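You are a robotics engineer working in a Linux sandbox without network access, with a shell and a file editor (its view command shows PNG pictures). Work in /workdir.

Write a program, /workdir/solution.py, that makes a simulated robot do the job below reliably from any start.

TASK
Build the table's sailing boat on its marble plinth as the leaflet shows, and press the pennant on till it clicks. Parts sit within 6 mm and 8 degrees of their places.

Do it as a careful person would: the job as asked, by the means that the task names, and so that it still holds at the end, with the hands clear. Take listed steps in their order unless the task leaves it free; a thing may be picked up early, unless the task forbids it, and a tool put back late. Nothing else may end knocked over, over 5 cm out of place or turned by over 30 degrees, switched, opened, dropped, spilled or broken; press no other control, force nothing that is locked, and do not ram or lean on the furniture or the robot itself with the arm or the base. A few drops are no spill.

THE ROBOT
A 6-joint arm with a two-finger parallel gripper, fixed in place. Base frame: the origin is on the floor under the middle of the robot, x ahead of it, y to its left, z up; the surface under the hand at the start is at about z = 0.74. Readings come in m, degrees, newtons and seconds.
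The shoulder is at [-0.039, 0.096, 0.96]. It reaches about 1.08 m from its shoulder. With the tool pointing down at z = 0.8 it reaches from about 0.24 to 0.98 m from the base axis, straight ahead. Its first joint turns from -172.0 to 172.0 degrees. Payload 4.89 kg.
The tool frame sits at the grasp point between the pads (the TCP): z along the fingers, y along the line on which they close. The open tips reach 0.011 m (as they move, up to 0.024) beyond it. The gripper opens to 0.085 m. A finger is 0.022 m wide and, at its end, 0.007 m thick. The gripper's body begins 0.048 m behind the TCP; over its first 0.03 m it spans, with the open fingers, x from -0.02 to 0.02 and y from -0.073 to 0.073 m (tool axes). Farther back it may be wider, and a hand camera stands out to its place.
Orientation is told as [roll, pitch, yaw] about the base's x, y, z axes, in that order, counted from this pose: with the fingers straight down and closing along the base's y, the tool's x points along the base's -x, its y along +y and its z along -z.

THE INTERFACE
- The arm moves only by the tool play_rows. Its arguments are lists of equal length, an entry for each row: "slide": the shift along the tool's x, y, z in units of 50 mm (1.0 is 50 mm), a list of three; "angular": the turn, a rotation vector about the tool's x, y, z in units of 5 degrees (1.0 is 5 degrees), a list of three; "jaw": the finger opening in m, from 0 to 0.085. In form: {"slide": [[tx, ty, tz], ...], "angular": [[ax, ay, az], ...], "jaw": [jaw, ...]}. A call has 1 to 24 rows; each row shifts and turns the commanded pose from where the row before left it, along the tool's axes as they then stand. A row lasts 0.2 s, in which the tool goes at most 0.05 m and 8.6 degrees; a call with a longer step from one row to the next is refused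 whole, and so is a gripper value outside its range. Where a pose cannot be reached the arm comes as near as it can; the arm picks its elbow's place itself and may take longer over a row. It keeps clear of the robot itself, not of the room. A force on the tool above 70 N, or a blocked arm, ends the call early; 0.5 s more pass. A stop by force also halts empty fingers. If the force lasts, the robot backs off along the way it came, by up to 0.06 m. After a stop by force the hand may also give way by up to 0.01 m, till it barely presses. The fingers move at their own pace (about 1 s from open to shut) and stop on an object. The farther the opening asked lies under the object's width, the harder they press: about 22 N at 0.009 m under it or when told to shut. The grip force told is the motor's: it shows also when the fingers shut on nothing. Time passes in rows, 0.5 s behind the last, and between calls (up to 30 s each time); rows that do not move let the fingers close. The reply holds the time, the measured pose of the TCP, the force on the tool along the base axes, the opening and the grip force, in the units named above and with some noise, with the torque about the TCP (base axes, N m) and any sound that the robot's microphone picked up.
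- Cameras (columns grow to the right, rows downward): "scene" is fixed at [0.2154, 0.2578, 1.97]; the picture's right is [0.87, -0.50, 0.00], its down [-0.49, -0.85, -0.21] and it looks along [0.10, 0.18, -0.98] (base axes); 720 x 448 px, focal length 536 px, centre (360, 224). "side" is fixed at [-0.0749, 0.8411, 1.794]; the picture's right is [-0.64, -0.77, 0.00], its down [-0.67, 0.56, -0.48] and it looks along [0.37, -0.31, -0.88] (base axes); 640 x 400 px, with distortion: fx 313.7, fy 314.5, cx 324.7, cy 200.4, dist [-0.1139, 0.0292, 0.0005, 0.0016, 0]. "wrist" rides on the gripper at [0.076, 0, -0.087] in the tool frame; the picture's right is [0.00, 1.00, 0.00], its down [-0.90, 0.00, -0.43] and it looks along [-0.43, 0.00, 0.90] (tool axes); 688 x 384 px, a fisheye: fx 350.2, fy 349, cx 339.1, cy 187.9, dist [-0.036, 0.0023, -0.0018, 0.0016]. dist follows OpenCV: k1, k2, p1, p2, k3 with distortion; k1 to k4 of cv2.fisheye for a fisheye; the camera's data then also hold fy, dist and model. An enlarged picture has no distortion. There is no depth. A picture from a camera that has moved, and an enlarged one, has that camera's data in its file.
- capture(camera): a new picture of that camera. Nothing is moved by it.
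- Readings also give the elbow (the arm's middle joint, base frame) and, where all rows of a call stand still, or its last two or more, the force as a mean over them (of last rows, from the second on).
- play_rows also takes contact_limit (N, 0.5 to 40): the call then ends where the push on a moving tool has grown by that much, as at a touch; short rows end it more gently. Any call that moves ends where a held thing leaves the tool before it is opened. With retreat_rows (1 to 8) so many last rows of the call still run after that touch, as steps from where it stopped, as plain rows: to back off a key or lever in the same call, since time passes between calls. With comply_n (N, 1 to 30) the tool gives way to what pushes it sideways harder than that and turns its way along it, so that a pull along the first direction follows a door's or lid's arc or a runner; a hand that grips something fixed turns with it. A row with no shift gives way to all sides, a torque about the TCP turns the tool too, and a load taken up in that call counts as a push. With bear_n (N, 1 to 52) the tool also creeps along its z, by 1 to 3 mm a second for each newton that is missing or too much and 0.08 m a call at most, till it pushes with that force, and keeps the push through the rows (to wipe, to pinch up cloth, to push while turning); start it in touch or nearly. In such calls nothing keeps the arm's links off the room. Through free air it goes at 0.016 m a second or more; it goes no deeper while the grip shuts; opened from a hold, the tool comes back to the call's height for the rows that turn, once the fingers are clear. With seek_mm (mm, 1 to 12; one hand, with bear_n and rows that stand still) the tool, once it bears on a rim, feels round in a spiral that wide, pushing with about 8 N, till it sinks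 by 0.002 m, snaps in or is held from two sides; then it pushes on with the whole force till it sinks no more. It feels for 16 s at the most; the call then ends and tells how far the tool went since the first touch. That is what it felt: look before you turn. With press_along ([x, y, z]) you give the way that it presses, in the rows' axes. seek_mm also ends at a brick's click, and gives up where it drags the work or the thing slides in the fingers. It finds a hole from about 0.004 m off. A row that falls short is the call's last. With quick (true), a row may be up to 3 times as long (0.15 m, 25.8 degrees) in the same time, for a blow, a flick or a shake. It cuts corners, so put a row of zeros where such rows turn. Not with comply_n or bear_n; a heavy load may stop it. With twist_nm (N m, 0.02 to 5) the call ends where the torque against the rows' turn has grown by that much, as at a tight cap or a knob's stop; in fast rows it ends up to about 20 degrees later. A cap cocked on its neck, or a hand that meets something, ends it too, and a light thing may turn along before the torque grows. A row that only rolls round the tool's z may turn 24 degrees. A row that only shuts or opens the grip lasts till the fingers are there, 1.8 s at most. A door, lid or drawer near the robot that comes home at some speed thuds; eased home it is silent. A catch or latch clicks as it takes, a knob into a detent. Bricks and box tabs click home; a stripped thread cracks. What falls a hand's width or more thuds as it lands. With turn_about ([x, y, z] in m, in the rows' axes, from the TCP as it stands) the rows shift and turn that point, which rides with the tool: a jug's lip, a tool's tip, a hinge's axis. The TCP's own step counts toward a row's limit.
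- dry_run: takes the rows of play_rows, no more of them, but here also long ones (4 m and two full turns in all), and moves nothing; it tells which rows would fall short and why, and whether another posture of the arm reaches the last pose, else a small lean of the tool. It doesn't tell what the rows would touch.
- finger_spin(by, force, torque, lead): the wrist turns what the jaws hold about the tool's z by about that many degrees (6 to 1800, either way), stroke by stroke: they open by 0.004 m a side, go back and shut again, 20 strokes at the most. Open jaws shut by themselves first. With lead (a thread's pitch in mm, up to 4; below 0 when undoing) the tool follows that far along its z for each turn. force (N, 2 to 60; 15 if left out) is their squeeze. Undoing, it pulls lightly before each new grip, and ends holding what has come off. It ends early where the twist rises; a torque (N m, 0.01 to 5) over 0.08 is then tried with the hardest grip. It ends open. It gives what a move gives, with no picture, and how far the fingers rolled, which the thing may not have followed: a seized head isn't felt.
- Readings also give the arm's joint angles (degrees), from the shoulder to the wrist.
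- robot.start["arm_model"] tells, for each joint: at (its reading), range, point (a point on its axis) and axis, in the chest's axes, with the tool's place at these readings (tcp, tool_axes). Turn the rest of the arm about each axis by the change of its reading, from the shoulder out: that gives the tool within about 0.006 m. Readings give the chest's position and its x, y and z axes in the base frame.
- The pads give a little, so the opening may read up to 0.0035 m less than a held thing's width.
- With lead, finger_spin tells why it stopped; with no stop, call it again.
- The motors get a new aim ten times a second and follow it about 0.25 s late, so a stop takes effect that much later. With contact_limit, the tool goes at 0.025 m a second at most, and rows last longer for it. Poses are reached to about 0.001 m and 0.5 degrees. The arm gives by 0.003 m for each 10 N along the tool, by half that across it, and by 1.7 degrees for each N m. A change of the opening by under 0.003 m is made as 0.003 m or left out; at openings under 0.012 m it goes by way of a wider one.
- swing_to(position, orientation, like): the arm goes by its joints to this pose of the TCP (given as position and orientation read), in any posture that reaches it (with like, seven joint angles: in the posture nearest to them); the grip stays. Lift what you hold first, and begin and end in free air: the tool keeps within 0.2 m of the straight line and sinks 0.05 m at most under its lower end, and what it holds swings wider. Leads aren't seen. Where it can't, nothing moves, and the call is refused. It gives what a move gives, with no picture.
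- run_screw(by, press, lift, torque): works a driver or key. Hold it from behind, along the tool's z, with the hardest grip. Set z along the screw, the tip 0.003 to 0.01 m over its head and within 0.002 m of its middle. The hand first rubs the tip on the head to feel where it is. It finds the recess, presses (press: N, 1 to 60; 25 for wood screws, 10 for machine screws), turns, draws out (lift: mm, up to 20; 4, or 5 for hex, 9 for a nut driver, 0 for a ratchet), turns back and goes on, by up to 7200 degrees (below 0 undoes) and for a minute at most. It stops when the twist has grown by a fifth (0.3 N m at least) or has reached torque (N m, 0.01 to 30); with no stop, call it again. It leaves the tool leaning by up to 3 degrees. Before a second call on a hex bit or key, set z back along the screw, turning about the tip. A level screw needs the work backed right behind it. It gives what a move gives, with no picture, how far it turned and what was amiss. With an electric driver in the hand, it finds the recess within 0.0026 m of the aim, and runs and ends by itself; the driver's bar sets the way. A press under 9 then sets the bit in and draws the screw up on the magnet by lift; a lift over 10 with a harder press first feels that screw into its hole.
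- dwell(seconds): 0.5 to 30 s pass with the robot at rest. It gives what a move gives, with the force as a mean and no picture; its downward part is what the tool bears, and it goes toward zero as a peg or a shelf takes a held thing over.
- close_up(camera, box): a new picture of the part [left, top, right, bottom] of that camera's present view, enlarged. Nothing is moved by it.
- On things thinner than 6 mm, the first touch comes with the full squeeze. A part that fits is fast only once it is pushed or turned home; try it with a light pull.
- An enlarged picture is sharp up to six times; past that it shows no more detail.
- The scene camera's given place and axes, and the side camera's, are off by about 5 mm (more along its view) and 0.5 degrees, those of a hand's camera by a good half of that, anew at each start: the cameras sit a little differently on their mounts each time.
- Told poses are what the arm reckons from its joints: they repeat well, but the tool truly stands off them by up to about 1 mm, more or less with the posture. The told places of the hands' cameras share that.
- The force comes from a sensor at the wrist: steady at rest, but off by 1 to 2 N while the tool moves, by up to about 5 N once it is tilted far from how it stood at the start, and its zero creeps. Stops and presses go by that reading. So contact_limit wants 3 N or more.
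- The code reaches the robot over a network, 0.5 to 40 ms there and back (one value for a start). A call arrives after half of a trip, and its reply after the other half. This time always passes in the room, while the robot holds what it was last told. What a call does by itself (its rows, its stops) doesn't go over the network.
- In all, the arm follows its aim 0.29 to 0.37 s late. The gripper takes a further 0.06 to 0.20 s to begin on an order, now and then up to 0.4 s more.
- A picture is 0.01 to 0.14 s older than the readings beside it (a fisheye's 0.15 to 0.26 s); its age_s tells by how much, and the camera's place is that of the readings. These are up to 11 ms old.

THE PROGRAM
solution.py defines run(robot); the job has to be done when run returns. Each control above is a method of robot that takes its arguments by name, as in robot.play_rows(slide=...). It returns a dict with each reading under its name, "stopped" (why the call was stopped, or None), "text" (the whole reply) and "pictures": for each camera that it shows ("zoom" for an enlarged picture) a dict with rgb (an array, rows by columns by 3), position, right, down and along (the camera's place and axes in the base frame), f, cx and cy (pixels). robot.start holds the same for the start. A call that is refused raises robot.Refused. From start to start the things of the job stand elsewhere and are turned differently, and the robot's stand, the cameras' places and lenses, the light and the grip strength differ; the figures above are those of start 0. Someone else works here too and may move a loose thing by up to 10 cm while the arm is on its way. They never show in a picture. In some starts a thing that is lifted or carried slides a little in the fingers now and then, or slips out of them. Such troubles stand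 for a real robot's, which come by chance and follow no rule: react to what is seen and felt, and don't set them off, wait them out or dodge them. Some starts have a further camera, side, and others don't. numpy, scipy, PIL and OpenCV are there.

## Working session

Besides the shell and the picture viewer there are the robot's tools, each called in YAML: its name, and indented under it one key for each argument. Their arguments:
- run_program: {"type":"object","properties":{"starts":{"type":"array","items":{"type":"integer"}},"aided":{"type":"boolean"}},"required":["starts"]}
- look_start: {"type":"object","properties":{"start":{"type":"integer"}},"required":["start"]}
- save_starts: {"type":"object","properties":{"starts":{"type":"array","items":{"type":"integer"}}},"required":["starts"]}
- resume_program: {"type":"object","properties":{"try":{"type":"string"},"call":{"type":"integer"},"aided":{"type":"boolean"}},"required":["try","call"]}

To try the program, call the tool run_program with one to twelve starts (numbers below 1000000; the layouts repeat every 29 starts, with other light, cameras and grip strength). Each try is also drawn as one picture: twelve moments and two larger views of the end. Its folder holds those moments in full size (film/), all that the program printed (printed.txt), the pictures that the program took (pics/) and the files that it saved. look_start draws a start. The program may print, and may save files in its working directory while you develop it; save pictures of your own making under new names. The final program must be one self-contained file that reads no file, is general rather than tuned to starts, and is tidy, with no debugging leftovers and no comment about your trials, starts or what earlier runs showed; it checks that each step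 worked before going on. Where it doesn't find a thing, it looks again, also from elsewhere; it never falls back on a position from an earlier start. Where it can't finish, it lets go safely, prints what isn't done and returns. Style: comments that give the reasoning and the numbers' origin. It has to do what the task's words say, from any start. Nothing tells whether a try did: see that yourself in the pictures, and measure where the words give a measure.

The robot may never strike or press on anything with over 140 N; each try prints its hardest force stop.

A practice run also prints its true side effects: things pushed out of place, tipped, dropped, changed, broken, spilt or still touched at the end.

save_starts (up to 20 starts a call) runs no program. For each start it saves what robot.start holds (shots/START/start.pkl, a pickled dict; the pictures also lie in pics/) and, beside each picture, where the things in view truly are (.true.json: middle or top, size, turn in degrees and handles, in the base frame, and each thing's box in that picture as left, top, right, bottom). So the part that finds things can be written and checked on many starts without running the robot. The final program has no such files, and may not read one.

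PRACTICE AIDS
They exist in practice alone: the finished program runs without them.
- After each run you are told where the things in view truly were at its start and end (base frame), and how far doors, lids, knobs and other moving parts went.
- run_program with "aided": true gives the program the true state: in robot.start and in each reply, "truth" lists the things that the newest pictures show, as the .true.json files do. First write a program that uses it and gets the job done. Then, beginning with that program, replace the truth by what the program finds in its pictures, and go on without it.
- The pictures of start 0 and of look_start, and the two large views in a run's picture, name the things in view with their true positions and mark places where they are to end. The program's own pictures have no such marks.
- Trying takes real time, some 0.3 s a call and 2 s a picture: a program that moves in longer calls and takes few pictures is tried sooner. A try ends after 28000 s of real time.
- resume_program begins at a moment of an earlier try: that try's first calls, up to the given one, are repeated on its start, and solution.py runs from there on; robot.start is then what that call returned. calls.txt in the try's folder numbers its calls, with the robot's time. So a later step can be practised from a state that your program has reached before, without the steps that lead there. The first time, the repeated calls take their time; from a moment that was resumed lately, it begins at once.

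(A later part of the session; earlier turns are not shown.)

```bash
cd /workdir; cat src/55_arm.py src/50_room.py; cat dev/hooks.py
```

```text
# --------------------------------------------------------------------------- driving the arm

OPEN = 0.085
EMPTY = 0.0012        # a smaller opening holds nothing: the thinnest piece of the kit has 2 mm


class Trouble(Exception):
    """A step did not work out; whoever catches this looks again and tries anew."""


class Hopeless(Exception):
    """There is nothing left to try."""


class Arm:
    """Turns poses into rows. Rows add up on the commanded pose, so `aim` keeps track of that."""

    def __init__(self, robot):
        self.robot = robot
        self.reply = robot.start
        self.aim = self.tool
        self.jaw = min(self.width, OPEN)
        self.still = True
        self.clicked = False
        self.part = None          # the name of the part that it holds
        self.hold = None          # the tool's pose in that part's frame

    @property
    def tool(self):
        """The measured pose of the TCP."""
        rotation = Rotation.from_euler("xyz", self.reply["orientation"], degrees=True).as_matrix()
        return pose(self.reply["position"], rotation * (-1, 1, -1))

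    @property
    def joints(self):
        return np.delete(self.reply["joint angles"], 2)       # the third reading is no joint

    @property
    def width(self):
        return max(0.0, self.reply["grip_width"])

    @property
    def held_place(self):
        return self.tool @ inverse(self.hold)

    @property
    def load(self):
        """The held part's points in the tool frame, if there is one."""
        return apply(inverse(self.hold), SHAPES[self.part].cloud) if self.part else None

    def carried(self, tool):
        """The held part as a body, with the tool at the given pose."""
        return [(SHAPES[self.part], tool @ inverse(self.hold))] if self.part else []

    def check_held(self):
        if self.part and (self.width < EMPTY or "left the tool" in self.reply["text"]):
            name, self.part = self.part, None
            raise Trouble(f"the {name} has slipped out of the fingers")

    def note(self, reply):
        self.reply = reply
        self.clicked |= "snap" in reply["text"] or "click" in reply["text"]

    def play(self, poses, **options):
        """Goes through the poses, a row each. Returns why it stopped early, or None."""
        rows = []
        for last, one in zip([self.aim, *poses], poses):        # a row takes 0.05 m and 8.6 degrees
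            shift, swing = difference(last, one)
            count = int(max(shift / 0.049, swing / 8.4)) + 1
            rows += [between(last, one, (k + 1) / count) for k in range(count)]
        for begin in range(0, len(rows), 24):
            chunk = [self.aim, *rows[begin:begin + 24]]
            steps = np.array([as_step(inverse(a) @ b) for a, b in zip(chunk, chunk[1:])])
            self.note(self.robot.play_rows(slide=(steps[:, :3] / 0.05).tolist(),
                                           angular=(np.degrees(steps[:, 3:]) / 5).tolist(),
                                           jaw=[float(self.jaw)] * len(steps), **options))
            self.aim, self.still = chunk[-1], False
            fell_short = "out of reach" in self.reply["text"]
            if stopped := self.reply["stopped"] or (fell_short and "fell short"):
                # A touch leaves the commanded turn as it was; other stops take the measured one.
                touch = "on the row's line" in stopped and not np.any(np.abs(steps[:, 3:]) > 1e-4)
                self.aim = pose(self.tool[:3, 3], (self.aim if touch else self.tool)[:3, :3])
                return stopped
        return None

    def straight(self, target, row=0.02, **options):
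        """Goes straight to a commanded pose, in rows of at most the given length."""
        shift, swing = difference(self.aim, target)
        count = int(max(shift / row, swing / min(7.0, row * 500))) + 1
        poses = [between(self.aim, target, (k + 1) / count) for k in range(count)]
        return self.play(poses, **options)

    def slide(self, shift, row=0.02, **options):
        return self.straight(shifted(self.aim, shift), row, **options)

    def reach(self, target, row=0.01, within=0.0003, point=(0, 0, 0)):
        """Brings the measured pose to the target, making up for the play in the joints.

        Turns are only reached to 0.5 degrees, which is 1.7 mm at the main mast's foot. So what
        is left of them is made up for by a shift, at the point of the tool frame that matters.
        """
        self.straight(target, row)
        spot = pose(point)
        for _ in range(4):
            error = as_step(inverse(self.tool @ spot) @ target @ spot)
            error[3:] *= np.degrees(np.linalg.norm(error[3:])) > 0.6
            if np.linalg.norm(error[:3]) < within and not error[3:].any():
                break
            self.straight(self.aim @ spot @ nudge(0.9 * error) @ inverse(spot), row)

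    def go(self, room, target, opening=OPEN):
        """Goes to a pose by a free way.

        A way that is free for open fingers need not be free for shut ones, so empty fingers take
        their new opening at rest, at the end that has more room.
        """
        goal, change = joints_for(target), not self.part and opening != self.jaw
        if goal is None:
            raise Trouble("a pose is out of reach")
        if change and (room.finger_gap(self.joints, self.width, opening)
                       > room.finger_gap(goal, self.width, opening)):
            self.grip(opening)
        # `aim` drifts off the true commanded pose. A measured turn is good to 0.5 degrees only,
        # so it counts half.
        self.aim = pose(self.tool[:3, 3], between(self.aim, self.tool, 0.5)[:3, :3])
        rows = room.path(self.joints, goal, self.width, self.load)
        if not rows:
            raise Trouble("there is no free way for the arm")
        stopped = self.play(rows)
        self.check_held()
        if stopped:
            raise Trouble(f"the arm {stopped}")
        if change and opening != self.jaw:
            self.grip(opening)

    def grip(self, opening):
        self.jaw = float(np.clip(opening, 0, OPEN))
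        self.play([self.aim])

    def rest(self):
        """Lets the arm come to rest, since a picture is up to 0.26 s older than its readings."""
        if not self.still:
            self.feel()

    def feel(self):
        """The force on the tool at rest. Its zero depends on the tilt, so only changes count."""
        self.note(self.robot.dwell(seconds=0.5))
        self.still = True
        return np.array(self.reply["mean force"])


# --------------------------------------------------------------------------- keeping clear

FAR = 0.04        # gaps wider than this need not be known


def hand_gap(points, jaw, not_for_tips=None):
    """How near points, given in the tool frame, come to the hand."""
    middles, halves = (array.astype(np.float32) for array in hand_boxes(round(jaw * 1000)))
    x, y, z = points.T
    near = ((z < 0.024 + FAR) & (z > -0.15 - FAR) & (np.abs(x - 0.023) < 0.081 + FAR)
            & (np.abs(y) < 0.074 + FAR))
    points = points[near]
    points[:, 1] = np.abs(points[:, 1])
    outside = np.maximum(np.abs(points[:, None] - middles) - halves, 0)
    squares = np.einsum("pbk,pbk->pb", outside, outside)
    if not_for_tips is not None:
        squares[not_for_tips[near], :TIP_BOXES] = 1
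    return float((np.sqrt(squares.min(0, initial=1)) - BOX_DOUBT).min())


def box_heights(tools, jaw):
    """The height of the lowest corner of each of the hand's boxes, for one or many tool poses."""
    middles, halves = hand_boxes(round(jaw * 1000))
    up = tools[..., 2, :3].copy()
    up[..., 1] = -np.abs(up[..., 1])
    return tools[..., 2, 3:] + up @ middles.T - np.abs(up) @ halves.T - BOX_DOUBT


class Room:
    """The free space above a floor and round some bodies, for an arm with a given hand."""

    def __init__(self, bodies, floor=TABLE):
        points = np.vstack([np.zeros(3), *[apply(place, shape.cloud) for shape, place in bodies]])
        self.points, self.floor = points.astype(np.float32), floor
        self.tree = cKDTree(points, balanced_tree=False, compact_nodes=False)

    def gap(self, joints, jaw, load=None, support=None):
        """The least gap left by the arm, the hand, and a load given as points in the tool frame.

        The fingertips have to come very near to what a part stands on. If the height of that
        support is given, it is for the caller to keep them above it.
        """
        tool, links = posture(joints)
        balls, radii = arm_balls(links)
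        frame = tool.astype(np.float32)
        gaps = [FAR, hand_gap((self.points - frame[:3, 3]) @ frame[:3, :3], jaw,
                              support and self.points[:, 2] < support + 0.001)]
        away = np.minimum(self.tree.query(balls, distance_upper_bound=0.11)[0], balls[:, 2] - TABLE)
        gaps.append((away - radii).min())
        # The camera stands out far enough to meet the forearm.
        lens = apply(tool, CAMERA[:3, 3])
        gaps.append(np.linalg.norm(balls[:sum(LINK_BALLS[:5])] - lens, axis=1).min() - 0.08)
        gaps.append(box_heights(tool, jaw)[TIP_BOXES if support else 0:].min() - self.floor)
        if load is not None:
            points = apply(tool, load)
            gaps += [self.tree.query(points, distance_upper_bound=FAR)[0].min() - 0.001,
                     points[:, 2].min() - self.floor]
        return min(gaps)

    def finger_gap(self, joints, first, second):
        """The least gap while empty fingers go from one opening to another."""
        return min(self.gap(joints, jaw) for jaw in np.linspace(first, second, 5))

    def path(self, start, goal, jaw, load=None):
        """Tool poses, a row apart, that lead from one posture to another; or None."""
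        rows = self.plain_path(start, goal, jaw, load)
        if rows is None:
            out, back = (self.way_out(joints, jaw, load) for joints in (start, goal))
            if out and back:
                middle = self.plain_path(joints_for(out[-1]), joints_for(back[-1]), jaw, load)
                rows = middle and out + middle + back[::-1]
        return rows

    def way_out(self, joints, jaw, load):
        """Tool poses that lead from under or between things into the open; None if there is no way.

        The search spreads where there is most room, in steps too short to jump over anything.
        """
        tool, gap = posture(joints)[0], self.gap(joints, jaw, load)
        least = min(gap - 0.0005, 0.001)
        trails, queue = {(0, 0, 0): [tool]}, [(0.0, gap, (0, 0, 0))]
        while queue and len(trails) < 5000:
            _, gap, cell = heappop(queue)
            if gap > 0.02:
                return trails[cell]
            for step in (*np.eye(3, dtype=int), *-np.eye(3, dtype=int)):
                near = tuple(cell + step)
                if near not in trails:
                    trails[near] = trails[cell] + [shifted(tool, 0.004 * np.array(near))]
                    joints = joints_for(trails[near][-1])
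                    if joints is not None and (gap := self.gap(joints, jaw, load)) > least:
                        onward = np.linalg.norm(near) + near[2]       # outward and upward first
                        heappush(queue, (-gap - 0.0001 * onward, gap, near))
        return None

    def plain_path(self, start, goal, jaw, load):
        """A way that is straight in the joints, if need be between postures right above its ends.

        Near an end it may be as tight as the end itself is.
        """
        ends = [(posture(joints)[0], self.gap(joints, jaw, load)) for joints in (start, goal)]
        lever = 0.12 if load is None else max(0.12, np.linalg.norm(load, axis=1).max())

        def apart(first, second):
            shift, swing = difference(first, second)
            return shift + np.radians(swing) * lever

        @lru_cache(maxsize=None)
        def leg(first, second, straight, margin):
            corners, change = (posture(first)[0], posture(second)[0]), np.subtract(second, first)

            def pose_at(share):
                return between(*corners, share) if straight else posture(first + change * share)[0]

            rows, share, tool, joints = [], 0.0, corners[0], first
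            while share < 1 and first != second:
                gap = self.gap(joints, jaw, load)
                funnels = [own - 0.001 + min(0.08, 8 * margin) * apart(tool, end)
                           for end, own in ends]
                if gap < min(margin, *funnels):
                    return None
                # Rows are shorter where it is tight, and within their 0.05 m and 8.6 degrees.
                probe, stride = pose_at(share + 0.01), 2.2 * max(gap, 0.002) ** 1.15
                shift, swing = difference(tool, probe)
                pace = max(shift / 0.043, swing / 7.5, apart(tool, probe) / stride)
                share = min(1.0, share + 0.01 / max(pace, 1e-6))
                tool = pose_at(share)
                joints = joints_for(tool) if straight else first + change * share
                if joints is None:
                    return None
                rows.append(tool)
            return rows + rows[-1:]       # a rest keeps the corner sharp

        ways = [[(tuple(first), tuple(second), straight) for first, second, straight
                 in ((start, out, True), (out, back, False), (back, goal, True))]
                for out, back in product(lifted(start), lifted(goal))]
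        ways.sort(key=lambda way: sum(travel(first, second) for first, second, _ in way))
        for margin, way in product((0.025, 0.012, 0.005), ways):
            if all(leg(*one, margin) is not None for one in (way[-1], *way)):
                return [row for one in way for row in leg(*one, margin)][:-1] or [ends[1][0]]
        return None


def travel(first, second):
    """Roughly how many metres the hand goes from one posture to another."""
    levers = 0.6, 0.6, 0.45, 0.25, 0.25, 0.12       # about how far the hand is from each joint
    return float(np.linalg.norm(np.radians(np.subtract(second, first)) * levers))


def lifted(joints):
    """A posture, and others above it or behind its tool, drawn in where they are out of reach."""
    tool = posture(joints)[0]
    upright = pose(tool[:3, 3]) @ tipping(tool[:3, 2], -UP) @ pose(rotation=tool[:3, :3])
    inward = unit((SHOULDER - tool[:3, 3]) * (1, 1, 0))
    wanted = [shifted(tool, height * UP) for height in (0.04, 0.09, 0.16, 0.25)]
    wanted += [tool @ pose((0, 0, -0.08)), shifted(tool, 0.1 * inward + 0.04 * UP)]
    wanted += [shifted(upright, height * UP) for height in (0.15, 0.3)]
    found = [joints]
    for one in wanted:
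        options = (joints_for(shifted(one, inward * way)) for way in np.arange(0, 0.4, 0.03))
        found += islice((option for option in options if option is not None), 1)
    return found




# ---- development hooks (not part of the final program)
import time as _time, pickle as _pickle, traceback as _tb
np.set_printoptions(precision=2, suppress=True, linewidth=200)
_NAMES={'boat hull':'hull','blue cabin':'cabin','red lifebuoy':'lifebuoy','steering wheel':'wheel','boat rudder':'rudder','blue mizzen sail':'mizzen','orange jib sail':'jib','white main sail':'main sail','red pennant':'pennant','marble plinth':'plinth'}
_G={'depth':0,'n':0,'call':0,'t':0.0,'truth':{},'pic':0}
_F=open('log.txt','w')
_print=print
def print(*a,**k):
    _print(*a,**k); _print(*a,file=_F,flush=True)
def _log(*a): _print(f"[{_G['call']:3d} {_G['t']:5.0f}]"+' '*_G['depth'],*a,file=_F,flush=True)
def _name(shape): return next((n for n,s in SHAPES.items() if s is shape),'assembly')
def _d(a,b):
    s=as_step(inverse(a)@b); return f"{s[:3]*1000} {np.degrees(s[3:])}"
class _Robot:
    def __init__(s,r): s.r=r; s.start=r.start; s.Refused=r.Refused
    def __getattr__(s,k):
        def f(**kw):
            r=getattr(s.r,k)(**kw); _G['call']+=1; _G['t']=r.get('time',_G['t'])
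            if k in('capture','close_up'):
                _G['pic']+=1
                for v in r['pictures'].values(): v['call']=_G['call']
            for t in r.get('truth',[]):
                n=_NAMES.get(t['name'],t['name']); o=_G['truth'].get(n); _G['truth'][n]=t
                if o and n!=_G.get('cur') and 'centre' in t and np.linalg.norm(np.subtract(t['centre'],o['centre']))>.0019:
                    _log('AUDIT moved',n,np.subtract(t['centre'],o['centre'])*1000,'since',o.get('call'),'during',_G.get('cur'))
                t['call']=_G['call']
            if k in('play_rows','dwell'):
                extra=[l for l in r['text'].split('\n') if not l.startswith(('time','position','orientation','contact_force','wrist_torque','grip_','joint','elbow','chest'))and l.strip()]
                if r['stopped'] or 'contact_limit' in kw or 'bear_n' in kw or any('sound' in l or 'hear' in l or 'click' in l or 'thud' in l for l in extra) or np.abs(r['contact_force']).max()>7:
                    _log('.',len(kw.get('jaw',[])),kw.get('contact_limit',''),np.array(r['position'])*1000,'F',r['contact_force'],'w',r['grip_width'],' '.join(extra)[:150])
            return r
        return f
_pinit=Picture.__init__
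def _pi(s,data,*a): _pinit(s,data,*a); s.call=data.get('call',0); s.jaw=a[1] if a else None
Picture.__init__=_pi
_C=open('corpus.pk','wb')
def _bodies(b): return [(_name(s),p) for s,p in b]
def _record(pictures,shape,place,spread,others,width,frame,t,new):
    import sys
    f=sys._getframe(); st=[]
    while f: st.append(f.f_code.co_name); f=f.f_back
    ps=[dict(call=p.call,camera=p.camera,play=p.play,hidden=np.packbits(p.hidden) if p.hidden.any() else None,cloth=p.cloth,jaw=p.jaw,hand=_bodies(p.hand)) for p in pictures]
    _pickle.dump(dict(n=_G['n']+1,pics=ps,name=_name(shape),place=place,spread=spread,others=_bodies(others),width=width,frame=frame,truth=t,new=new,stack=st),_C); _C.flush()
_fit=fit
def fit(pictures,shape,place,spread,others=(),width=0.004,frame=None):
    R=_fit(pictures,shape,place,spread,others,width,frame); new,q=R[:2]; n=_name(shape)
    _record(pictures,shape,place,spread,others,width,frame,_G['truth'].get(n),new)
    t=_G['truth'].get(n); e='' if t is None else f" err {(apply(new,shape.middle)-t['centre'])*1000}"
    _G['n']+=1; _log(f"fit#{_G['n']} {n} q={q:.2f} d={R.doubt:.2f} moved {_d(place,new)}{e}")
    ims=[]
    for p in pictures:
        im=np.ascontiguousarray(p.rgb.astype(np.uint8)); o=Outline(p,shape,new,others).search(.0006)
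        ok=(np.abs(o.misfit(new))<np.maximum(.0004,o.scale))&(o.weight>.3) if len(o.points) else []
        for px,g,f in zip(o.pixels,ok,o.faint): cv2.circle(im,tuple(np.round(px*8).astype(int)),8,(0,255,255) if f else (0,0,255) if g else (255,0,255),-1,cv2.LINE_AA,3)
        ims.append(cv2.resize(im,(im.shape[1]*688//im.shape[0],688)))
    cv2.imwrite(f"f{_G['n']:03d}_{n.replace(' ','')}.jpg",np.hstack(ims)[...,::-1],[1,85])
    return R
_calibrate=calibrate
def calibrate(pictures,bodies,*a):
    r=_calibrate(pictures,bodies,*a); _log('calibrate',_d(np.eye(4),r[0]),'body',_d(bodies[0][1],r[1].place),np.round(r[1][1:],2)); return r
def _wrap(cls,k):
    f=getattr(cls,k)
    def g(s,*a,**kw):
        if k=='build': _G['cur']=a[0]
        _log(k,*[x for x in a if isinstance(x,(str,tuple,float))]); _G['depth']+=1; t=_time.process_time()
        try: r=f(s,*a,**kw)
        finally: _G['depth']-=1
        if isinstance(r,(bool,np.bool_,str)): _log(k,'->',r)
        if k=='route' and r:
            h=s.tools[r[0]]; _log('route ->',r[1].carrier,'w',s.widths[r[0]],'tcp',h[:3,3]*1000,'z',h[:3,2],f'{_time.process_time()-t:.1f}s')
        if k in('build','survey') and cls is Builder:
            _pickle.dump((s.world.places,s.world.cloth,s.eyes.wrist_fix,s.eyes.scene.camera,s.eyes.table_pixels,_G['call']),open(f"state_{a[0].replace(' ','') if a else 'survey'}{'_2' if a and a[0] in _G.setdefault('built',[]) else ''}.pkl",'wb'))
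            if a: _G['built'].append(a[0])
            if a: _log('DONE',a[0],_d(s.world.place_of(s.world.berths[a[0]]),s.world.places[a[0]]),f'cpu {_time.process_time():.0f} pics',_G['pic'])
        return r
    setattr(cls,k,g)
for _c,_ks in ((Builder,'pick shove grasp study take_aim lower enter press_pennant release lay_down build survey'),(Scout,'relocate identify find measure refresh look_into_block calibrate_wrist'),(Planner,'route fallback')):
    for _k in _ks.split():
        if hasattr(_c,_k): _wrap(_c,_k)
_play=Arm.play
def _pl(s,poses,**kw):
    d=difference(s.aim,poses[0])
    if d[0]>.05 or d[1]>8.6: _log('LONG FIRST ROW',d,s.joints,s.aim[:3,3],poses[0][:3,3])
    r=_play(s,poses,**kw); d=difference(s.aim,s.tool)
    if d[0]>.002 or d[1]>1: _log('aim off',np.array(d)*(1000,1),s.joints)
    return r
Arm.play=_pl
_feel=Arm.feel
def _fl(s):
    r=_feel(s)
    if __import__('sys')._getframe(1).f_code.co_name!='rest': _log('feel',r,s.tool[:3,3]*1000,s.width)
    return r
Arm.feel=_fl
_presence=Evidence.presence
def _pres(s,shape,place,reach=1):
    r=_presence(s,shape,place,reach); _G.setdefault('pres',[]).append(f"{_name(shape)[:4]} {r[0]:.2f}/{r[1]:.1f}"); return r
Evidence.presence=_pres
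_log0=_log
def _log(*a):
    if _G.get('pres'): _log0('presence',', '.join(_G.pop('pres')))
    _log0(*a)
_study=Builder.study
def _st(s):
    if s.arm.part in LAY: LAY.remove(s.arm.part); _log('TEST LAY'); return False
    return _study(s)
Builder.study=_st
_aim=Builder.take_aim
def _ta(s,d): return _aim(s,d) and s.arm.part not in LAY
Builder.take_aim=_ta
_go=Arm.go
def _g(s,room,target,opening=OPEN):
    if s.part in DROP:
        rng=_G.setdefault('rng',np.random.default_rng(int(abs(s.tool[0,3])*1e4)+len(DROP)))
        if rng.random()<.65:
            DROP.remove(s.part); rows=room.path(s.joints,joints_for(target),s.width,s.load)
            s.play(rows[:int(len(rows)*rng.random())+1]); _log('TEST DROP',s.part,s.tool[:3,3]*1000)
            s.grip(min(OPEN,s.width+.02)); s.grip(0); s.rest(); s.check_held()
    return _go(s,room,target,opening)
Arm.go=_g
_run=run
def run(robot):
    if RESUME:
        places,cloth,wf,sc,tp,_G['call']=_pickle.loads(RESUME)
        def survey(s):
            s.world.cloth,s.eyes.wrist_fix,s.eyes.scene.camera,s.eyes.table_pixels=cloth,wf,sc,tp
            for n in ['leaflet','plinth',*SPARE_X,*STEPS]:
                if n in places: s.world.set(n,places[n])
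        Builder.survey=survey
        for c in ('wrist','scene'):
            if c not in robot.start.get('pictures',{}): robot.start.setdefault('pictures',{})[c]=robot.capture(camera=c)['pictures'][c]; _G['call']+=1
    try: _run(_Robot(robot))
    except Exception: print(_tb.format_exc())
    _log('end cpu',_time.process_time(),'pics',_G['pic'])
```

```bash
cd /workdir; cat src/40_fit.py
```

```text
# --------------------------------------------------------------------------- fitting outlines

def tone(rgb):
    """Colours as two log ratios, which shadows hardly change, and a weakened brightness."""
    logs = np.log(np.asarray(rgb, np.float32) + 8)
    return np.stack([logs[..., 0] - logs[..., 1], logs[..., 2] - logs[..., 1],
                     0.35 * logs.mean(-1)], -1)


TONES = tone(list(PAINTS.values()))
PALE_WEIGHT = 0.4     # how much a border counts whose colours say nothing


class Picture:
    """An undistorted picture; `mount` is the pose of the camera as the robot tells it."""

    def __init__(self, data, tool=None, jaw=None):
        self.rgb = np.asarray(data["rgb"])[..., :3].astype(np.float32)
        axes = np.array([data["right"], data["down"], data["along"]], float).T
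        self.mount = pose(data["position"], Rotation.from_matrix(axes).as_matrix())
        self.camera = self.mount
        self.focus = float(data["f"])
        # The told centre counts from the picture's corner, array indices from a pixel's middle.
        self.centre = np.array([data["cx"], data["cy"]], float) - 0.5
        self.size = np.array(self.rgb.shape[1::-1])
        self.play = 0.0       # how far the camera may be from where it is thought to be
        self.hidden = np.zeros(self.rgb.shape[:2], bool)
        self.cloth = None     # the table's outline, for a camera that may look past it
        self.hand = [] if tool is None else [(hand_shape(round(jaw * 1000)), tool)]

    @property
    def eye(self):
        return self.camera[:3, 3]

    @cached_property
    def green(self):
        """The pixels that show the table's cloth."""
        tones = tone(cv2.blur(self.rgb, (3, 3)))
        return (tones[..., 0] < -0.08) & (tones[..., 1] < 0.02) & (tones[..., :2].sum(-1) < -0.25)

    def seen_from(self, camera):
        moved = copy.copy(self)
        moved.camera = camera
        return moved

    def reduced(self, scale):
        """The same picture with fewer pixels, and with its colour cast judged by the cloth."""
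        small = copy.copy(self)
        small.rgb = cv2.resize(self.rgb, None, fx=scale, fy=scale, interpolation=cv2.INTER_AREA)
        small.size = np.array(small.rgb.shape[1::-1])
        small.hidden = cv2.resize(self.hidden.astype(np.float32), small.size,
                                  interpolation=cv2.INTER_AREA) > 0
        small.focus, small.centre = self.focus * scale, (self.centre + 0.5) * scale - 0.5
        small.ceiling = np.full_like(small.rgb, 255)      # where each colour channel is cut off
        green = self.green & ~self.hidden
        if green.mean() > 0.03:       # shadows and glare are local, so the cloth nearby counts most
            cloth = cv2.resize(np.dstack([self.rgb * green[..., None], green]), (36, 36),
                               interpolation=cv2.INTER_AREA)
            cloth = cv2.GaussianBlur(cloth, (0, 0), 1.5) + 0.05 * cloth.mean((0, 1))
            balance = PAINTS["table"] / cv2.resize(cloth[..., :3] / cloth[..., 3:], small.size)
            small.rgb *= balance
            small.ceiling *= balance
        return small

    def project(self, points, camera=None):
        local = apply(inverse(self.camera if camera is None else camera), points)
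        return local[..., :2] / np.maximum(local[..., 2:], 1e-4) * self.focus + self.centre

    def rays(self, pixels):
        flat = (np.asarray(pixels, float) - self.centre) / self.focus
        return unit(np.c_[flat, np.ones(len(flat))]) @ self.camera[:3, :3].T

    def at_height(self, pixels, height):
        """Where the rays through these pixels meet a level plane."""
        rays = self.rays(pixels)
        return self.eye + rays * (height - self.eye[2]) / np.minimum(rays[:, 2:], -1e-3)

    def past_table(self, pixels):
        """Which of the pixels look past the table's edge, into a room of unknown colours."""
        if self.cloth is None:
            return np.zeros(len(pixels), bool)
        sides = ConvexHull(self.cloth).equations
        spots = self.at_height(pixels, TABLE)[:, :2]
        return np.any(spots @ sides[:, :2].T + sides[:, 2] > 0, axis=1)

    def contains(self, pixels, border=0):
        return np.all((pixels >= border) & (pixels <= self.size - 1 - border), axis=-1)

    def sample(self, pixels, image=None):
        """Colours at a two-dimensional array of pixel places."""
        return cv2.remap(self.rgb if image is None else image, pixels.astype(np.float32), None,
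                         cv2.INTER_LINEAR, borderMode=cv2.BORDER_REPLICATE)

    def trace(self, pixels, bodies):
        return trace(self.eye, self.rays(pixels), bodies)


def trace(eye, rays, bodies):
    """What rays meet among (shape, place) pairs: the distance, the body, its solid, its paint."""
    reach = np.full(len(rays), np.inf)
    body, solid = np.full(len(rays), -1), np.zeros(len(rays), int)
    paint = np.full(len(rays), PAINT["table"])
    for number, (shape, place) in enumerate(bodies):
        far, which = shape.cast(apply(inverse(place), eye), rays @ place[:3, :3])
        nearer = far < reach
        reach[nearer], body[nearer], solid[nearer] = far[nearer], number, which[nearer]
        paint[nearer] = shape.paints[which[nearer]]
    return reach, body, solid, paint


def in_sight(eye, points, bodies):
    """The share of the points that none of the bodies hides."""
    reach = trace(eye, unit(points - eye), bodies)[0]
    return float(np.mean(reach > np.linalg.norm(points - eye, axis=1) - 0.002))


class Outline:
    """Points on the visible paint borders of a shape, and where one picture shows them."""

    def __init__(self, picture, shape, place, others=(), count=500):
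        self.picture = picture
        edges = shape.rim(apply(inverse(place), picture.eye))
        ends = apply(place, shape.corners[edges[:, :2]])
        in_front = np.all((ends - picture.eye) @ picture.camera[:3, 2] > 0.01, axis=1)
        edges, ends = edges[in_front], ends[in_front]
        flat = picture.project(ends)
        lengths = np.minimum(np.linalg.norm(flat[:, 1] - flat[:, 0], axis=1), 3000) + 1e-9
        total = np.r_[0, np.cumsum(lengths)]
        self.spacing = np.clip(total[-1] / (2 * count), 2.0, 8.0)
        marks = np.arange(1.0, total[-1], self.spacing)
        index = np.searchsorted(total, marks) - 1
        share = ((marks - total[index]) / lengths[index])[:, None]
        edges, flat = edges[index], flat[index]
        points = shape.corners[edges[:, 0]] * (1 - share) + shape.corners[edges[:, 1]] * share
        pixels = picture.project(apply(place, points))
        normals = unit(flat[:, 1] - flat[:, 0])[:, ::-1] * (1, -1)

        # A ray to each side of a point tells whether it is in sight, and between which paints.
        keep = picture.contains(pixels, 4)
        keep[keep] = ~picture.hidden[tuple(pixels[keep].astype(int).T[::-1])]
        edges, share, points, pixels, normals = (
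            array[keep] for array in (edges, share, points, pixels, normals))
        bodies = [(shape, place), *others, *picture.hand]
        sides = [picture.trace(pixels + 1.2 * sign * normals, bodies) for sign in (-1, 1)]
        own = [(body == 0) & (solid == edges[:, 4]) for _, body, solid, _ in sides]
        normals[own[1]] *= -1
        inside = shape.paints[edges[:, 4]]
        outside = np.where(own[1], sides[0][3], sides[1][3])
        beyond = np.where(own[1], sides[0][0], sides[1][0])
        distance = np.linalg.norm(apply(place, points) - picture.eye, axis=1)
        contrast = TONES[outside] - TONES[inside]
        unknown = (outside == PAINT["table"]) & picture.past_table(pixels)
        if unknown.any():
            beside = (pixels + normals * (0.002 * picture.focus / distance)[:, None])[unknown]
            contrast[unknown] = tone(picture.sample(beside[None])[0]) - TONES[inside[unknown]]
        # Wood before wood shows only by its shading, and only where there is a gap behind it.
        faint = np.linalg.norm(contrast, axis=1) < 0.2
        keep = ((own[0] != own[1]) & (outside != PAINT["hand"])
                & (beyond > distance + np.where(faint, 0.004, -0.0012)))
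        self.edges, self.share, self.points = edges[keep], share[keep], points[keep]
        self.pixels, self.normals = pixels[keep], normals[keep]
        self.contrast, self.faint = contrast[keep], faint[keep]
        self.scale = distance[keep] / picture.focus
        lengthwise = np.argmax(shape.high - shape.low)
        self.station = ((self.points - shape.low) / (shape.high - shape.low))[:, lengthwise]
        self.found = self.pixels
        self.weight = np.zeros(len(self.points))

    def search(self, width):
        """Looks for each border up to `width` metres to either side of where it should be."""
        count = len(self.points)
        if count == 0:
            return self
        span = max(3.0, width / np.median(self.scale))
        step = max(0.5, span / 40)
        offsets = np.arange(-span - 3, span + 3.01, step)
        lines = self.pixels[:, None] + offsets[:, None] * self.normals[:, None]
        along = (self.normals[:, ::-1] * (1, -1))[:, None]
        colours = sum(self.picture.sample(lines + k * along) for k in (-1.5, 0, 1.5)) / 3
        colours = gaussian_filter1d(colours, max(1.0, 0.7 / step), axis=1, mode="nearest")
        lag = max(1, round(1.5 / step))
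        change = tone(np.roll(colours, -lag, 1)) - tone(np.roll(colours, lag, 1))
        change[(np.abs(offsets) > span) | ~self.picture.contains(lines, 2)] = 0
        size = np.maximum(np.linalg.norm(self.contrast, axis=1), 0.2)
        match = np.einsum("nsc,nc->ns", change, self.contrast / size[:, None] ** 2)
        # Glare and deep shadow take a border's colours. Right at its place, any strong one will do.
        narrow = width <= 0.001
        pale = self.faint | (narrow & (match.max(1) < 0.2))
        strong = np.where(self.faint, 0.2, 0.6)[:, None]
        match[pale] = (np.linalg.norm(change, axis=2) / strong)[pale]
        score = np.minimum(match, 0.35 + 0.3 * match) * (1 - 0.6 * (offsets / span) ** 2)
        rows, best = np.arange(count), np.clip(score.argmax(1), 2 * lag, len(offsets) - 2 * lag - 1)

        # Ratios shift a blurred border toward its dark side; the plain colours' slope does not.
        jump = unit(colours[rows, best + lag] - colours[rows, best - lag])
        slope = np.einsum("nsc,nc->ns", np.gradient(colours, axis=1), jump)
        peak = np.where(np.abs(np.arange(len(offsets)) - best[:, None]) <= lag, slope, -1).argmax(1)
        peak = np.clip(peak, 1, len(offsets) - 2)
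        before, top, after = (slope[rows, peak + k] for k in (-1, 0, 1))
        fine = np.clip((after - before) / np.maximum(2 * (2 * top - before - after), 1e-6), -1, 1)
        self.found = self.pixels + (offsets[peak] + fine * step)[:, None] * self.normals
        self.weight = np.clip((match[rows, best] - 0.1) / 0.25, 0, 1)
        self.weight[pale] *= PALE_WEIGHT * narrow
        return self

    def across(self):
        """For each point, how nearly its border runs across the main run of the clear ones."""
        normals = self.normals[~self.faint]
        return (self.normals @ np.linalg.eigh(normals.T @ normals)[1][:, 0]) ** 2

    def misfit(self, place, camera=None):
        """How far, in metres, each point lies off its border with the shape at this place."""
        pixels = self.picture.project(apply(place, self.points), camera)
        return np.sum((pixels - self.found) * self.normals, axis=1) * self.scale


def refine(outlines, misfits, step, spread, width):
    """Robust least squares: the step that makes `misfits(step)` small, given its prior spread."""
    weight = np.concatenate([outline.weight for outline in outlines])
    tolerance = np.maximum(width / 5, np.concatenate([outline.scale for outline in outlines]) / 2)
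    # Neighbouring points err alike, so eight of them count as one reading, good to 0.1 mm at best.
    weight = weight / 8 / np.maximum(tolerance, 1e-4) ** 2
    for _ in range(3):
        misfit = misfits(step)
        slopes = np.array([misfits(step + 1e-6 * way) - misfit for way in np.eye(len(step))]) / 1e-6
        weighted = slopes * weight / (1 + (misfit / tolerance) ** 2) ** 2
        step = step - np.linalg.solve(weighted @ slopes.T + np.diag(spread ** -2.0),
                                      weighted @ misfit + step / spread ** 2)
    return step


def narrowing(width):
    """Search widths from the given one down to 0.6 mm; the first is used twice, to get near."""
    return np.r_[width, np.geomspace(width, 0.0006, 1 + int(np.ceil(np.log2(width / 0.0006))))]


def spreads(shift, swing):
    """Six standard deviations, from millimetres and degrees."""
    return np.r_[np.broadcast_to(shift, 3) / 1000, np.radians(np.broadcast_to(swing, 3))]


GOOD_FIT = 0.45       # true fits bear out 0.6 to 0.95 of an outline, false ones under 0.35
SOME_DOUBT = 0.4      # more than this is rare for a true fit
MUCH_DOUBT = 0.6      # more than this says that a thing is not where it was fitted


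class Fit(namedtuple("Fit", "place support doubt proof")):
    """A fitted place, with how far the pictures speak for it and against it (each 0 to 1).

    `proof` is the length of outline that was found, less the length that is missing.
    """

    @property
    def merit(self):
        return self.support - self.doubt

    @property
    def sound(self):
        return self.support > GOOD_FIT and self.doubt < MUCH_DOUBT


def fit(pictures, shape, place, spread, others=(), width=0.004, frame=None):
    """Moves a shape till its outline lies on the borders in the pictures.

    `spread` tells how far it may be expected to move, along and about the axes of `frame` (the
    base axes at the shape's middle, if none is given).
    """
    frame = pose(apply(place, shape.middle)) if frame is None else frame
    local = inverse(frame) @ place
    step = np.zeros(8)        # the last two numbers shift a camera within its play

    def unpack(trial):
        return frame @ nudge(trial) @ local, [
            picture.camera @ pose(np.r_[trial[6:], 0] * picture.play) for picture in pictures]

    def misfits(trial):
        moved, cameras = unpack(trial)
        return np.concatenate([one.misfit(moved, camera) for one, camera in zip(outlines, cameras)])

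    for reach in narrowing(width):
        place, cameras = unpack(step)
        outlines = [Outline(picture.seen_from(camera), shape, place, others).search(reach)
                    for picture, camera in zip(pictures, cameras)]
        step = refine(outlines, misfits, step, np.r_[spread, 1, 1], reach)
    return Fit(unpack(step)[0], *judge(outlines, misfits(step)))


def judge(outlines, misfit):
    """The shares of the clear outline points that were found where they belong, and were not.

    A handful of points proves nothing either way. Long sides match wherever a thing lies along
    them, and the wheel's rim however it is turned. So the doubt is also taken among the few
    borders that run across the long sides, and in either end of the shape alone.
    """
    clear = np.concatenate([~outline.faint for outline in outlines])
    scale = np.concatenate([outline.scale for outline in outlines])
    weight = np.concatenate([outline.weight for outline in outlines])
    found = weight * (np.abs(misfit) < np.maximum(0.0004, scale))
    missing = np.maximum(0, 1 - found / PALE_WEIGHT)
    across = np.concatenate([outline.across() for outline in outlines])
    station = np.concatenate([outline.station for outline in outlines])
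    groups = clear * np.array([clear, 2 * across, station < 1 / 3, station > 2 / 3])
    length = np.concatenate([outline.spacing * outline.scale for outline in outlines])
    return (found @ clear / (clear.sum() + 10), np.max(groups @ missing / (groups.sum(1) + 10)),
            (1 - 2 * missing) @ (clear * length))


def calibrate(pictures, bodies, camera_spread, body_spread=None):
    """Finds how a camera truly sits on its mount, from its pictures of well-known shapes.

    With `body_spread`, the first body's place is refined too. Returns the camera's correction
    and that body's fit.
    """
    shape, start = bodies[0]
    frame = pose(apply(start, shape.middle))
    # Each picture may be off by a little of its own, as the arm's told poses are.
    spread = np.r_[camera_spread, spreads(1e-6, 1e-6) if body_spread is None else body_spread,
                   np.tile(spreads(0.3, 0.04), len(pictures))]
    step = np.zeros(len(spread))

    def unpack(trial):
        correction, move, *own = map(nudge, trial.reshape(-1, 6))
        places = [frame @ move @ inverse(frame) @ start] + [place for _, place in bodies[1:]]
        return places, [picture.mount @ correction @ one for picture, one in zip(pictures, own)]

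    def misfits(trial):
        places, cameras = unpack(trial)
        return np.concatenate([outline.misfit(places[body], cameras[view])
                               for outline, (view, body) in zip(outlines, pairs)])

    pairs = list(np.ndindex(len(pictures), len(bodies)))
    for reach in narrowing(0.016):
        places, cameras = unpack(step)
        moved = [(body[0], place) for body, place in zip(bodies, places)]
        for picture, camera in zip(pictures, cameras):
            picture.camera = camera
        outlines = [Outline(pictures[view], *moved[body], moved[:body] + moved[body + 1:])
                    .search(reach) for view, body in pairs]
        step = refine(outlines, misfits, step, spread, reach)
    return nudge(step[:6]), Fit(unpack(step)[0][0], *judge(outlines, misfits(step)))
```

```bash
cd /workdir; head -75 runs/040_start77/log.txt | cut -c1-220; cat dev/corp.py
```

```text
[  0     0] survey
[  3     4]  fit#1 leaflet q=0.93 d=0.00 moved [-5.6  5.4  0. ] [-0.    0.   -0.74]
[  3     4]  fit#2 leaflet q=0.19 d=0.80 moved [-0.6  -2.77  0.  ] [0.   0.   0.11]
[  3     4]  fit#3 leaflet q=0.07 d=0.84 moved [-0.16  0.14 -0.  ] [-0.   -0.    0.18]
[  3     4]  presence leaf 0.70/0.7, leaf 0.66/1.0, leaf 0.52/0.7
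[  3     4]  fit#4 plinth q=0.93 d=0.00 moved [-0.44  2.12  0.  ] [-0.    0.    2.06]
[  3     4]  fit#5 plinth q=0.93 d=0.00 moved [ 0.43 -2.5   0.  ] [ 0.   -0.    2.04]
[  3     4]  fit#6 plinth q=0.08 d=0.86 moved [-0.41 -1.16 -0.  ] [-0.    0.    1.39]
[  3     4]  presence plin 0.70/1.0, plin 0.70/1.0, plin 0.21/1.0
[  3     4]  fit#7 sail block q=0.86 d=0.11 moved [-0.8   1.04 -0.  ] [-0.    0.    2.88]
[  3     4]  fit#8 sail block q=0.86 d=0.10 moved [ 0.75 -1.05 -0.  ] [ 0.   -0.    2.85]
[  3     4]  fit#9 sail block q=0.71 d=0.41 moved [ 1.18 -1.91 -0.  ] [-0.   -0.   -2.77]
[  3     4]  presence sail 0.77/1.0, sail 0.78/1.0, sail 0.71/1.0
[  3     4]  fit#10 fittings block q=0.70 d=0.42 moved [ 0.88  0.08 -0.  ] [-0.   -0.    2.92]
[  3     4]  fit#11 fittings block q=0.70 d=0.43 moved [-0.87 -0.07 -0.  ] [0.   0.   2.93]
[  3     4]  fit#12 fittings block q=0.11 d=0.79 moved [ 2.05 -1.88  0.  ] [0.   0.   0.22]
[  3     4]  presence fitt 0.71/1.0, fitt 0.71/1.0, fitt 0.48/1.0
[  3     4]  fit#13 hull q=0.68 d=0.40 moved [-2.75 -0.39  0.  ] [-0.   0.  -1.8] err [ 5.63 -0.55  0.  ]
[  3     4]  fit#14 hull q=0.47 d=0.70 moved [2.75 1.96 0.  ] [0.  0.  2.3] err [-10.22  13.69   0.  ]
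[  3     4]  fit#15 hull q=0.40 d=0.56 moved [-4.67 -1.82  3.82] [ 0.03 -1.39 -0.63] err [ 9.21  5.57 -1.64]
[  3     4]  presence hull 0.65/1.0, hull 0.52/1.0, hull 0.35/1.0
[  3     4]  look_into_block
[  6    17]   fit#16 sail block q=0.78 d=0.20 moved [-0.02  0.74  0.  ] [ 0.   -0.   -1.97]
[  6    17]  presence mizz -0.48/1.0, main -0.54/1.0, mizz -0.51/1.0, main -0.40/1.0, jib 0.48/1.0, penn 0.31/1.0, jib -0.41/1.0, penn -0.39/1.0, jib 0.48/1.0, penn 0.31/1.0, jib -0.41/1.0, penn -0.39/1.0
[  6    17]  look_into_block
[  9    23]   fit#17 sail block q=0.65 d=0.70 moved [-0.12  1.96  0.  ] [-0.    0.   -1.72] err [8.16 0.76 0.02]
[  9    23]  presence mizz -0.62/1.0, main -0.60/1.0, mizz 0.12/1.0, main 0.49/1.0, jib -0.46/1.0, penn -0.55/1.0, jib -0.47/1.0, penn -0.33/1.0, mizz 0.12/1.0, main 0.49/1.0, jib -0.47/1.0, penn -0.33/1.0
[  9    23]  calibrate_wrist
[ 12    27]   fit#18 plinth q=0.96 d=0.05 moved [ 0.45  2.54 -0.01] [ 0.  -0.  -2.8] err [ 5.94 -5.53 -0.01]
[ 26    55]   calibrate [ 0.59 -6.56 -4.  ] [0.   0.05 0.45] body [ 7.67  1.01 -0.  ] [ 0.01 -0.   -0.34] [0.86 0.13 2.86]
[ 26    55]   fit#19 plinth q=0.86 d=0.13 moved [-0.  0. -0.] [ 0.02 -0.01  0.  ] err [-0.2  -0.85 -0.01]
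[ 26    55]   fit#20 plinth q=0.90 d=0.10 moved [ 0. -0. -0.] [-0.01  0.01  0.  ] err [-0.49 -1.13 -0.01]
[ 26    55]  fit#21 fittings block q=0.41 d=0.56 moved [-1.61  0.04  0.  ] [-0.   -0.   -0.45] err [3.04 6.34 0.  ]
[ 26    55]  fit#22 jib q=0.30 d=0.88 moved [-0.61 -0.78 -0.54] [ 1.94 -1.13 -0.48] err [ 4.06  3.66 -0.65]
[ 26    55]  fit#23 pennant q=0.01 d=0.83 moved [ 0.03 -0.08 -0.02] [ 0.1  -0.03  0.18] err [ 4.98  5.05 -0.05]
[ 26    55]  fit#24 sail block q=0.29 d=0.68 moved [-1.2   0.09  0.  ] [-0.   -0.   -0.23] err [7.91 1.94 0.02]
[ 26    55]  fit#25 mizzen q=0.13 d=0.81 moved [ 0.52 -0.23 -0.02] [-0.16 -0.63 -0.02] err [ 9.11 -0.63  0.15]
[ 26    55]  fit#26 main sail q=0.59 d=0.42 moved [ 0.44 -0.26 -0.37] [ 2.51 -2.78  1.37] err [ 3.84 -0.93 -0.85]
[ 26    55]  calibrate [-3.74 -3.75  3.82] [-0.21  0.21 -0.83] body [ 0. -0. -0.] [-0. -0.  0.] [0.6  0.37 0.49]
[ 26    55]  fit#27 leaflet q=0.93 d=0.00 moved [-8.37  4.21  0.  ] [0.   0.   0.26] err [ 1.28 -0.04 -0.5 ]
[ 26    55]  fit#28 leaflet q=0.10 d=0.84 moved [ 1.17 -1.02  0.  ] [0.   0.   1.09] err [28.05  5.41 -0.5 ]
[ 26    55]  fit#29 leaflet q=0.09 d=0.83 moved [-1.23  3.18  0.  ] [0.   0.   0.54] err [27.78 19.12 -0.5 ]
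[ 26    55]  presence leaf 0.70/0.7, leaf 0.66/0.9, leaf 0.60/0.6
[ 26    55]  fit#30 hull q=0.68 d=0.42 moved [-5.33 -2.57  0.  ] [-0.    0.   -1.11] err [ 0.54 -2.07  0.  ]
[ 26    55]  fit#31 hull q=0.52 d=0.74 moved [ 5.12 -0.77  0.  ] [ 0.   -0.   -0.06] err [-19.15  22.54   0.  ]
[ 26    55]  fit#32 hull q=0.39 d=0.61 moved [-1.8  -0.24  0.46] [ 0.01 -0.54 -0.25] err [ 4.49  4.15 -1.64]
[ 26    55]  presence hull 0.65/1.0, hull 0.57/1.0, hull 0.33/1.0
[ 26    55]  find hull
[ 26    55]   fit#33 hull q=0.68 d=0.42 moved [-5.33 -2.57  0.  ] [-0.    0.   -1.11] err [ 0.54 -2.07  0.  ]
[ 26    55]   fit#34 hull q=0.52 d=0.74 moved [ 5.12 -0.77  0.  ] [ 0.   -0.   -0.06] err [-19.15  22.54   0.  ]
[ 26    55]   fit#35 hull q=0.39 d=0.61 moved [-1.8  -0.24  0.46] [ 0.01 -0.54 -0.25] err [ 4.49  4.15 -1.64]
[ 26    55]   presence hull 0.65/1.0, hull 0.57/1.0, hull 0.33/1.0
[ 26    55]   identify hull
[ 29    73]    fit#36 hull q=0.94 d=0.09 moved [-1.86  0.66  0.06] [-0.14  0.18 -1.13] err [-0.28 -0.24  0.06]
[ 29    73]    presence hull 0.63/1.0
[ 29    73]    fit#37 hull q=0.59 d=0.70 moved [ 8.68 -0.51  0.01] [ 0.17 -0.07 -1.24] err [-34.28  39.21   0.01]
[ 29    73]    presence hull 0.58/1.0
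[ 29    73]    fit#38 hull q=0.13 d=0.86 moved [-0.97 -0.26  0.48] [-0.02  0.5   0.24] err [ 8.87  4.32 -1.66]
[ 29    73]    presence hull 0.36/1.0
[ 29    73]    fit#39 hull q=0.16 d=0.88 moved [-0.83  0.63  1.38] [-0.   -0.28  0.11] err [-20.08  37.38  -1.63]
[ 29    73]    presence hull 0.37/1.0
[ 29    73]    fit#40 hull q=0.09 d=0.90 moved [-0.43 -0.19  2.67] [-0.01  0.69  0.03] err [-6.81 19.28 -3.2 ]
[ 29    73]   presence hull 0.20/1.0, hull 0.63/1.0
[ 29    73]   identify -> True
[ 29    73]  find cabin
[ 29    73]   identify cabin
[ 32    79]    fit#41 cabin q=0.88 d=0.09 moved [ 1.6  -1.1   0.23] [-0.08  0.07 -2.4 ] err [-0.65 -0.96  0.3 ]
[ 32    79]    presence cabi 0.73/1.0
[ 32    79]    fit#42 cabin q=0.81 d=0.28 moved [-1.64 -0.83  0.26] [ 0.09  0.01 -2.43] err [-0.66 -0.95  0.31]
[ 32    79]    presence cabi 0.70/1.0
[ 32    79]    fit#43 cabin q=0.81 d=0.21 moved [ 1.63  1.07 -0.23] [-0.08 -0.07  2.4 ] err [-0.65 -0.96  0.3 ]
[ 32    79]    presence cabi 0.71/1.0
[ 32    79]    fit#44 cabin q=0.73 d=0.32 moved [ 0.11 -0.13 -0.26] [0.1  0.   2.42] err [-0.65 -0.95  0.3 ]
[ 32    79]    presence cabi 0.69/1.0
[ 32    79]    fit#45 cabin q=0.42 d=0.76 moved [ 1.43  0.15 -2.79] [ 2.7   2.26 -0.32] err [-2.7  -0.29  8.22]
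from lib import *
from PIL import Image as _Image
def records(run):
    f=open(f'/workdir/runs/{run}/corpus.pk','rb')
    while True:
        try: yield pickle.load(f)
        except Exception: return
_idx={}
def files(run):
    if run not in _idx:
        fs=sorted((f for f in glob.glob(f'/workdir/runs/{run}/pics/*.json') if 'true' not in f),key=lambda f:int(os.path.basename(f).split('_')[0]))
        _idx[run]=[(f,json.load(open(f))) for f in fs]
    return _idx[run]
def pics_of(run,r):
    out=[]
    for p in r['pics']:
        def cost(fd):
            f,d=fd; n=int(os.path.basename(f).split('_')[0])
            return ('zoom' not in f)*5+np.linalg.norm(np.array(d['position'])-p['camera'][:3,3])/.01+np.linalg.norm(np.array(d['right'])-p['camera'][:3,0])/.03+abs(n-p['call'])/400
        f,d=min(files(run),key=cost); d=dict(d); d['rgb']=np.array(_Image.open(f[:-4]+'png').convert('RGB'))
        q=Picture(d); q.camera=p['camera']; q.play=p['play']; q.cloth=p['cloth']; q.file=f
        if p['hidden'] is not None: q.hidden=np.unpackbits(p['hidden'])[:q.hidden.size].reshape(q.hidden.shape)>0
        q.hand=[(hand_shape(round(p['jaw']*1000)) if k==0 else SHAPES[n],pl) for k,(n,pl) in enumerate(p['hand'])]
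        out.append(q)
    return out
def others_of(r): return [(SHAPES[n],p) for n,p in r['others']]
```

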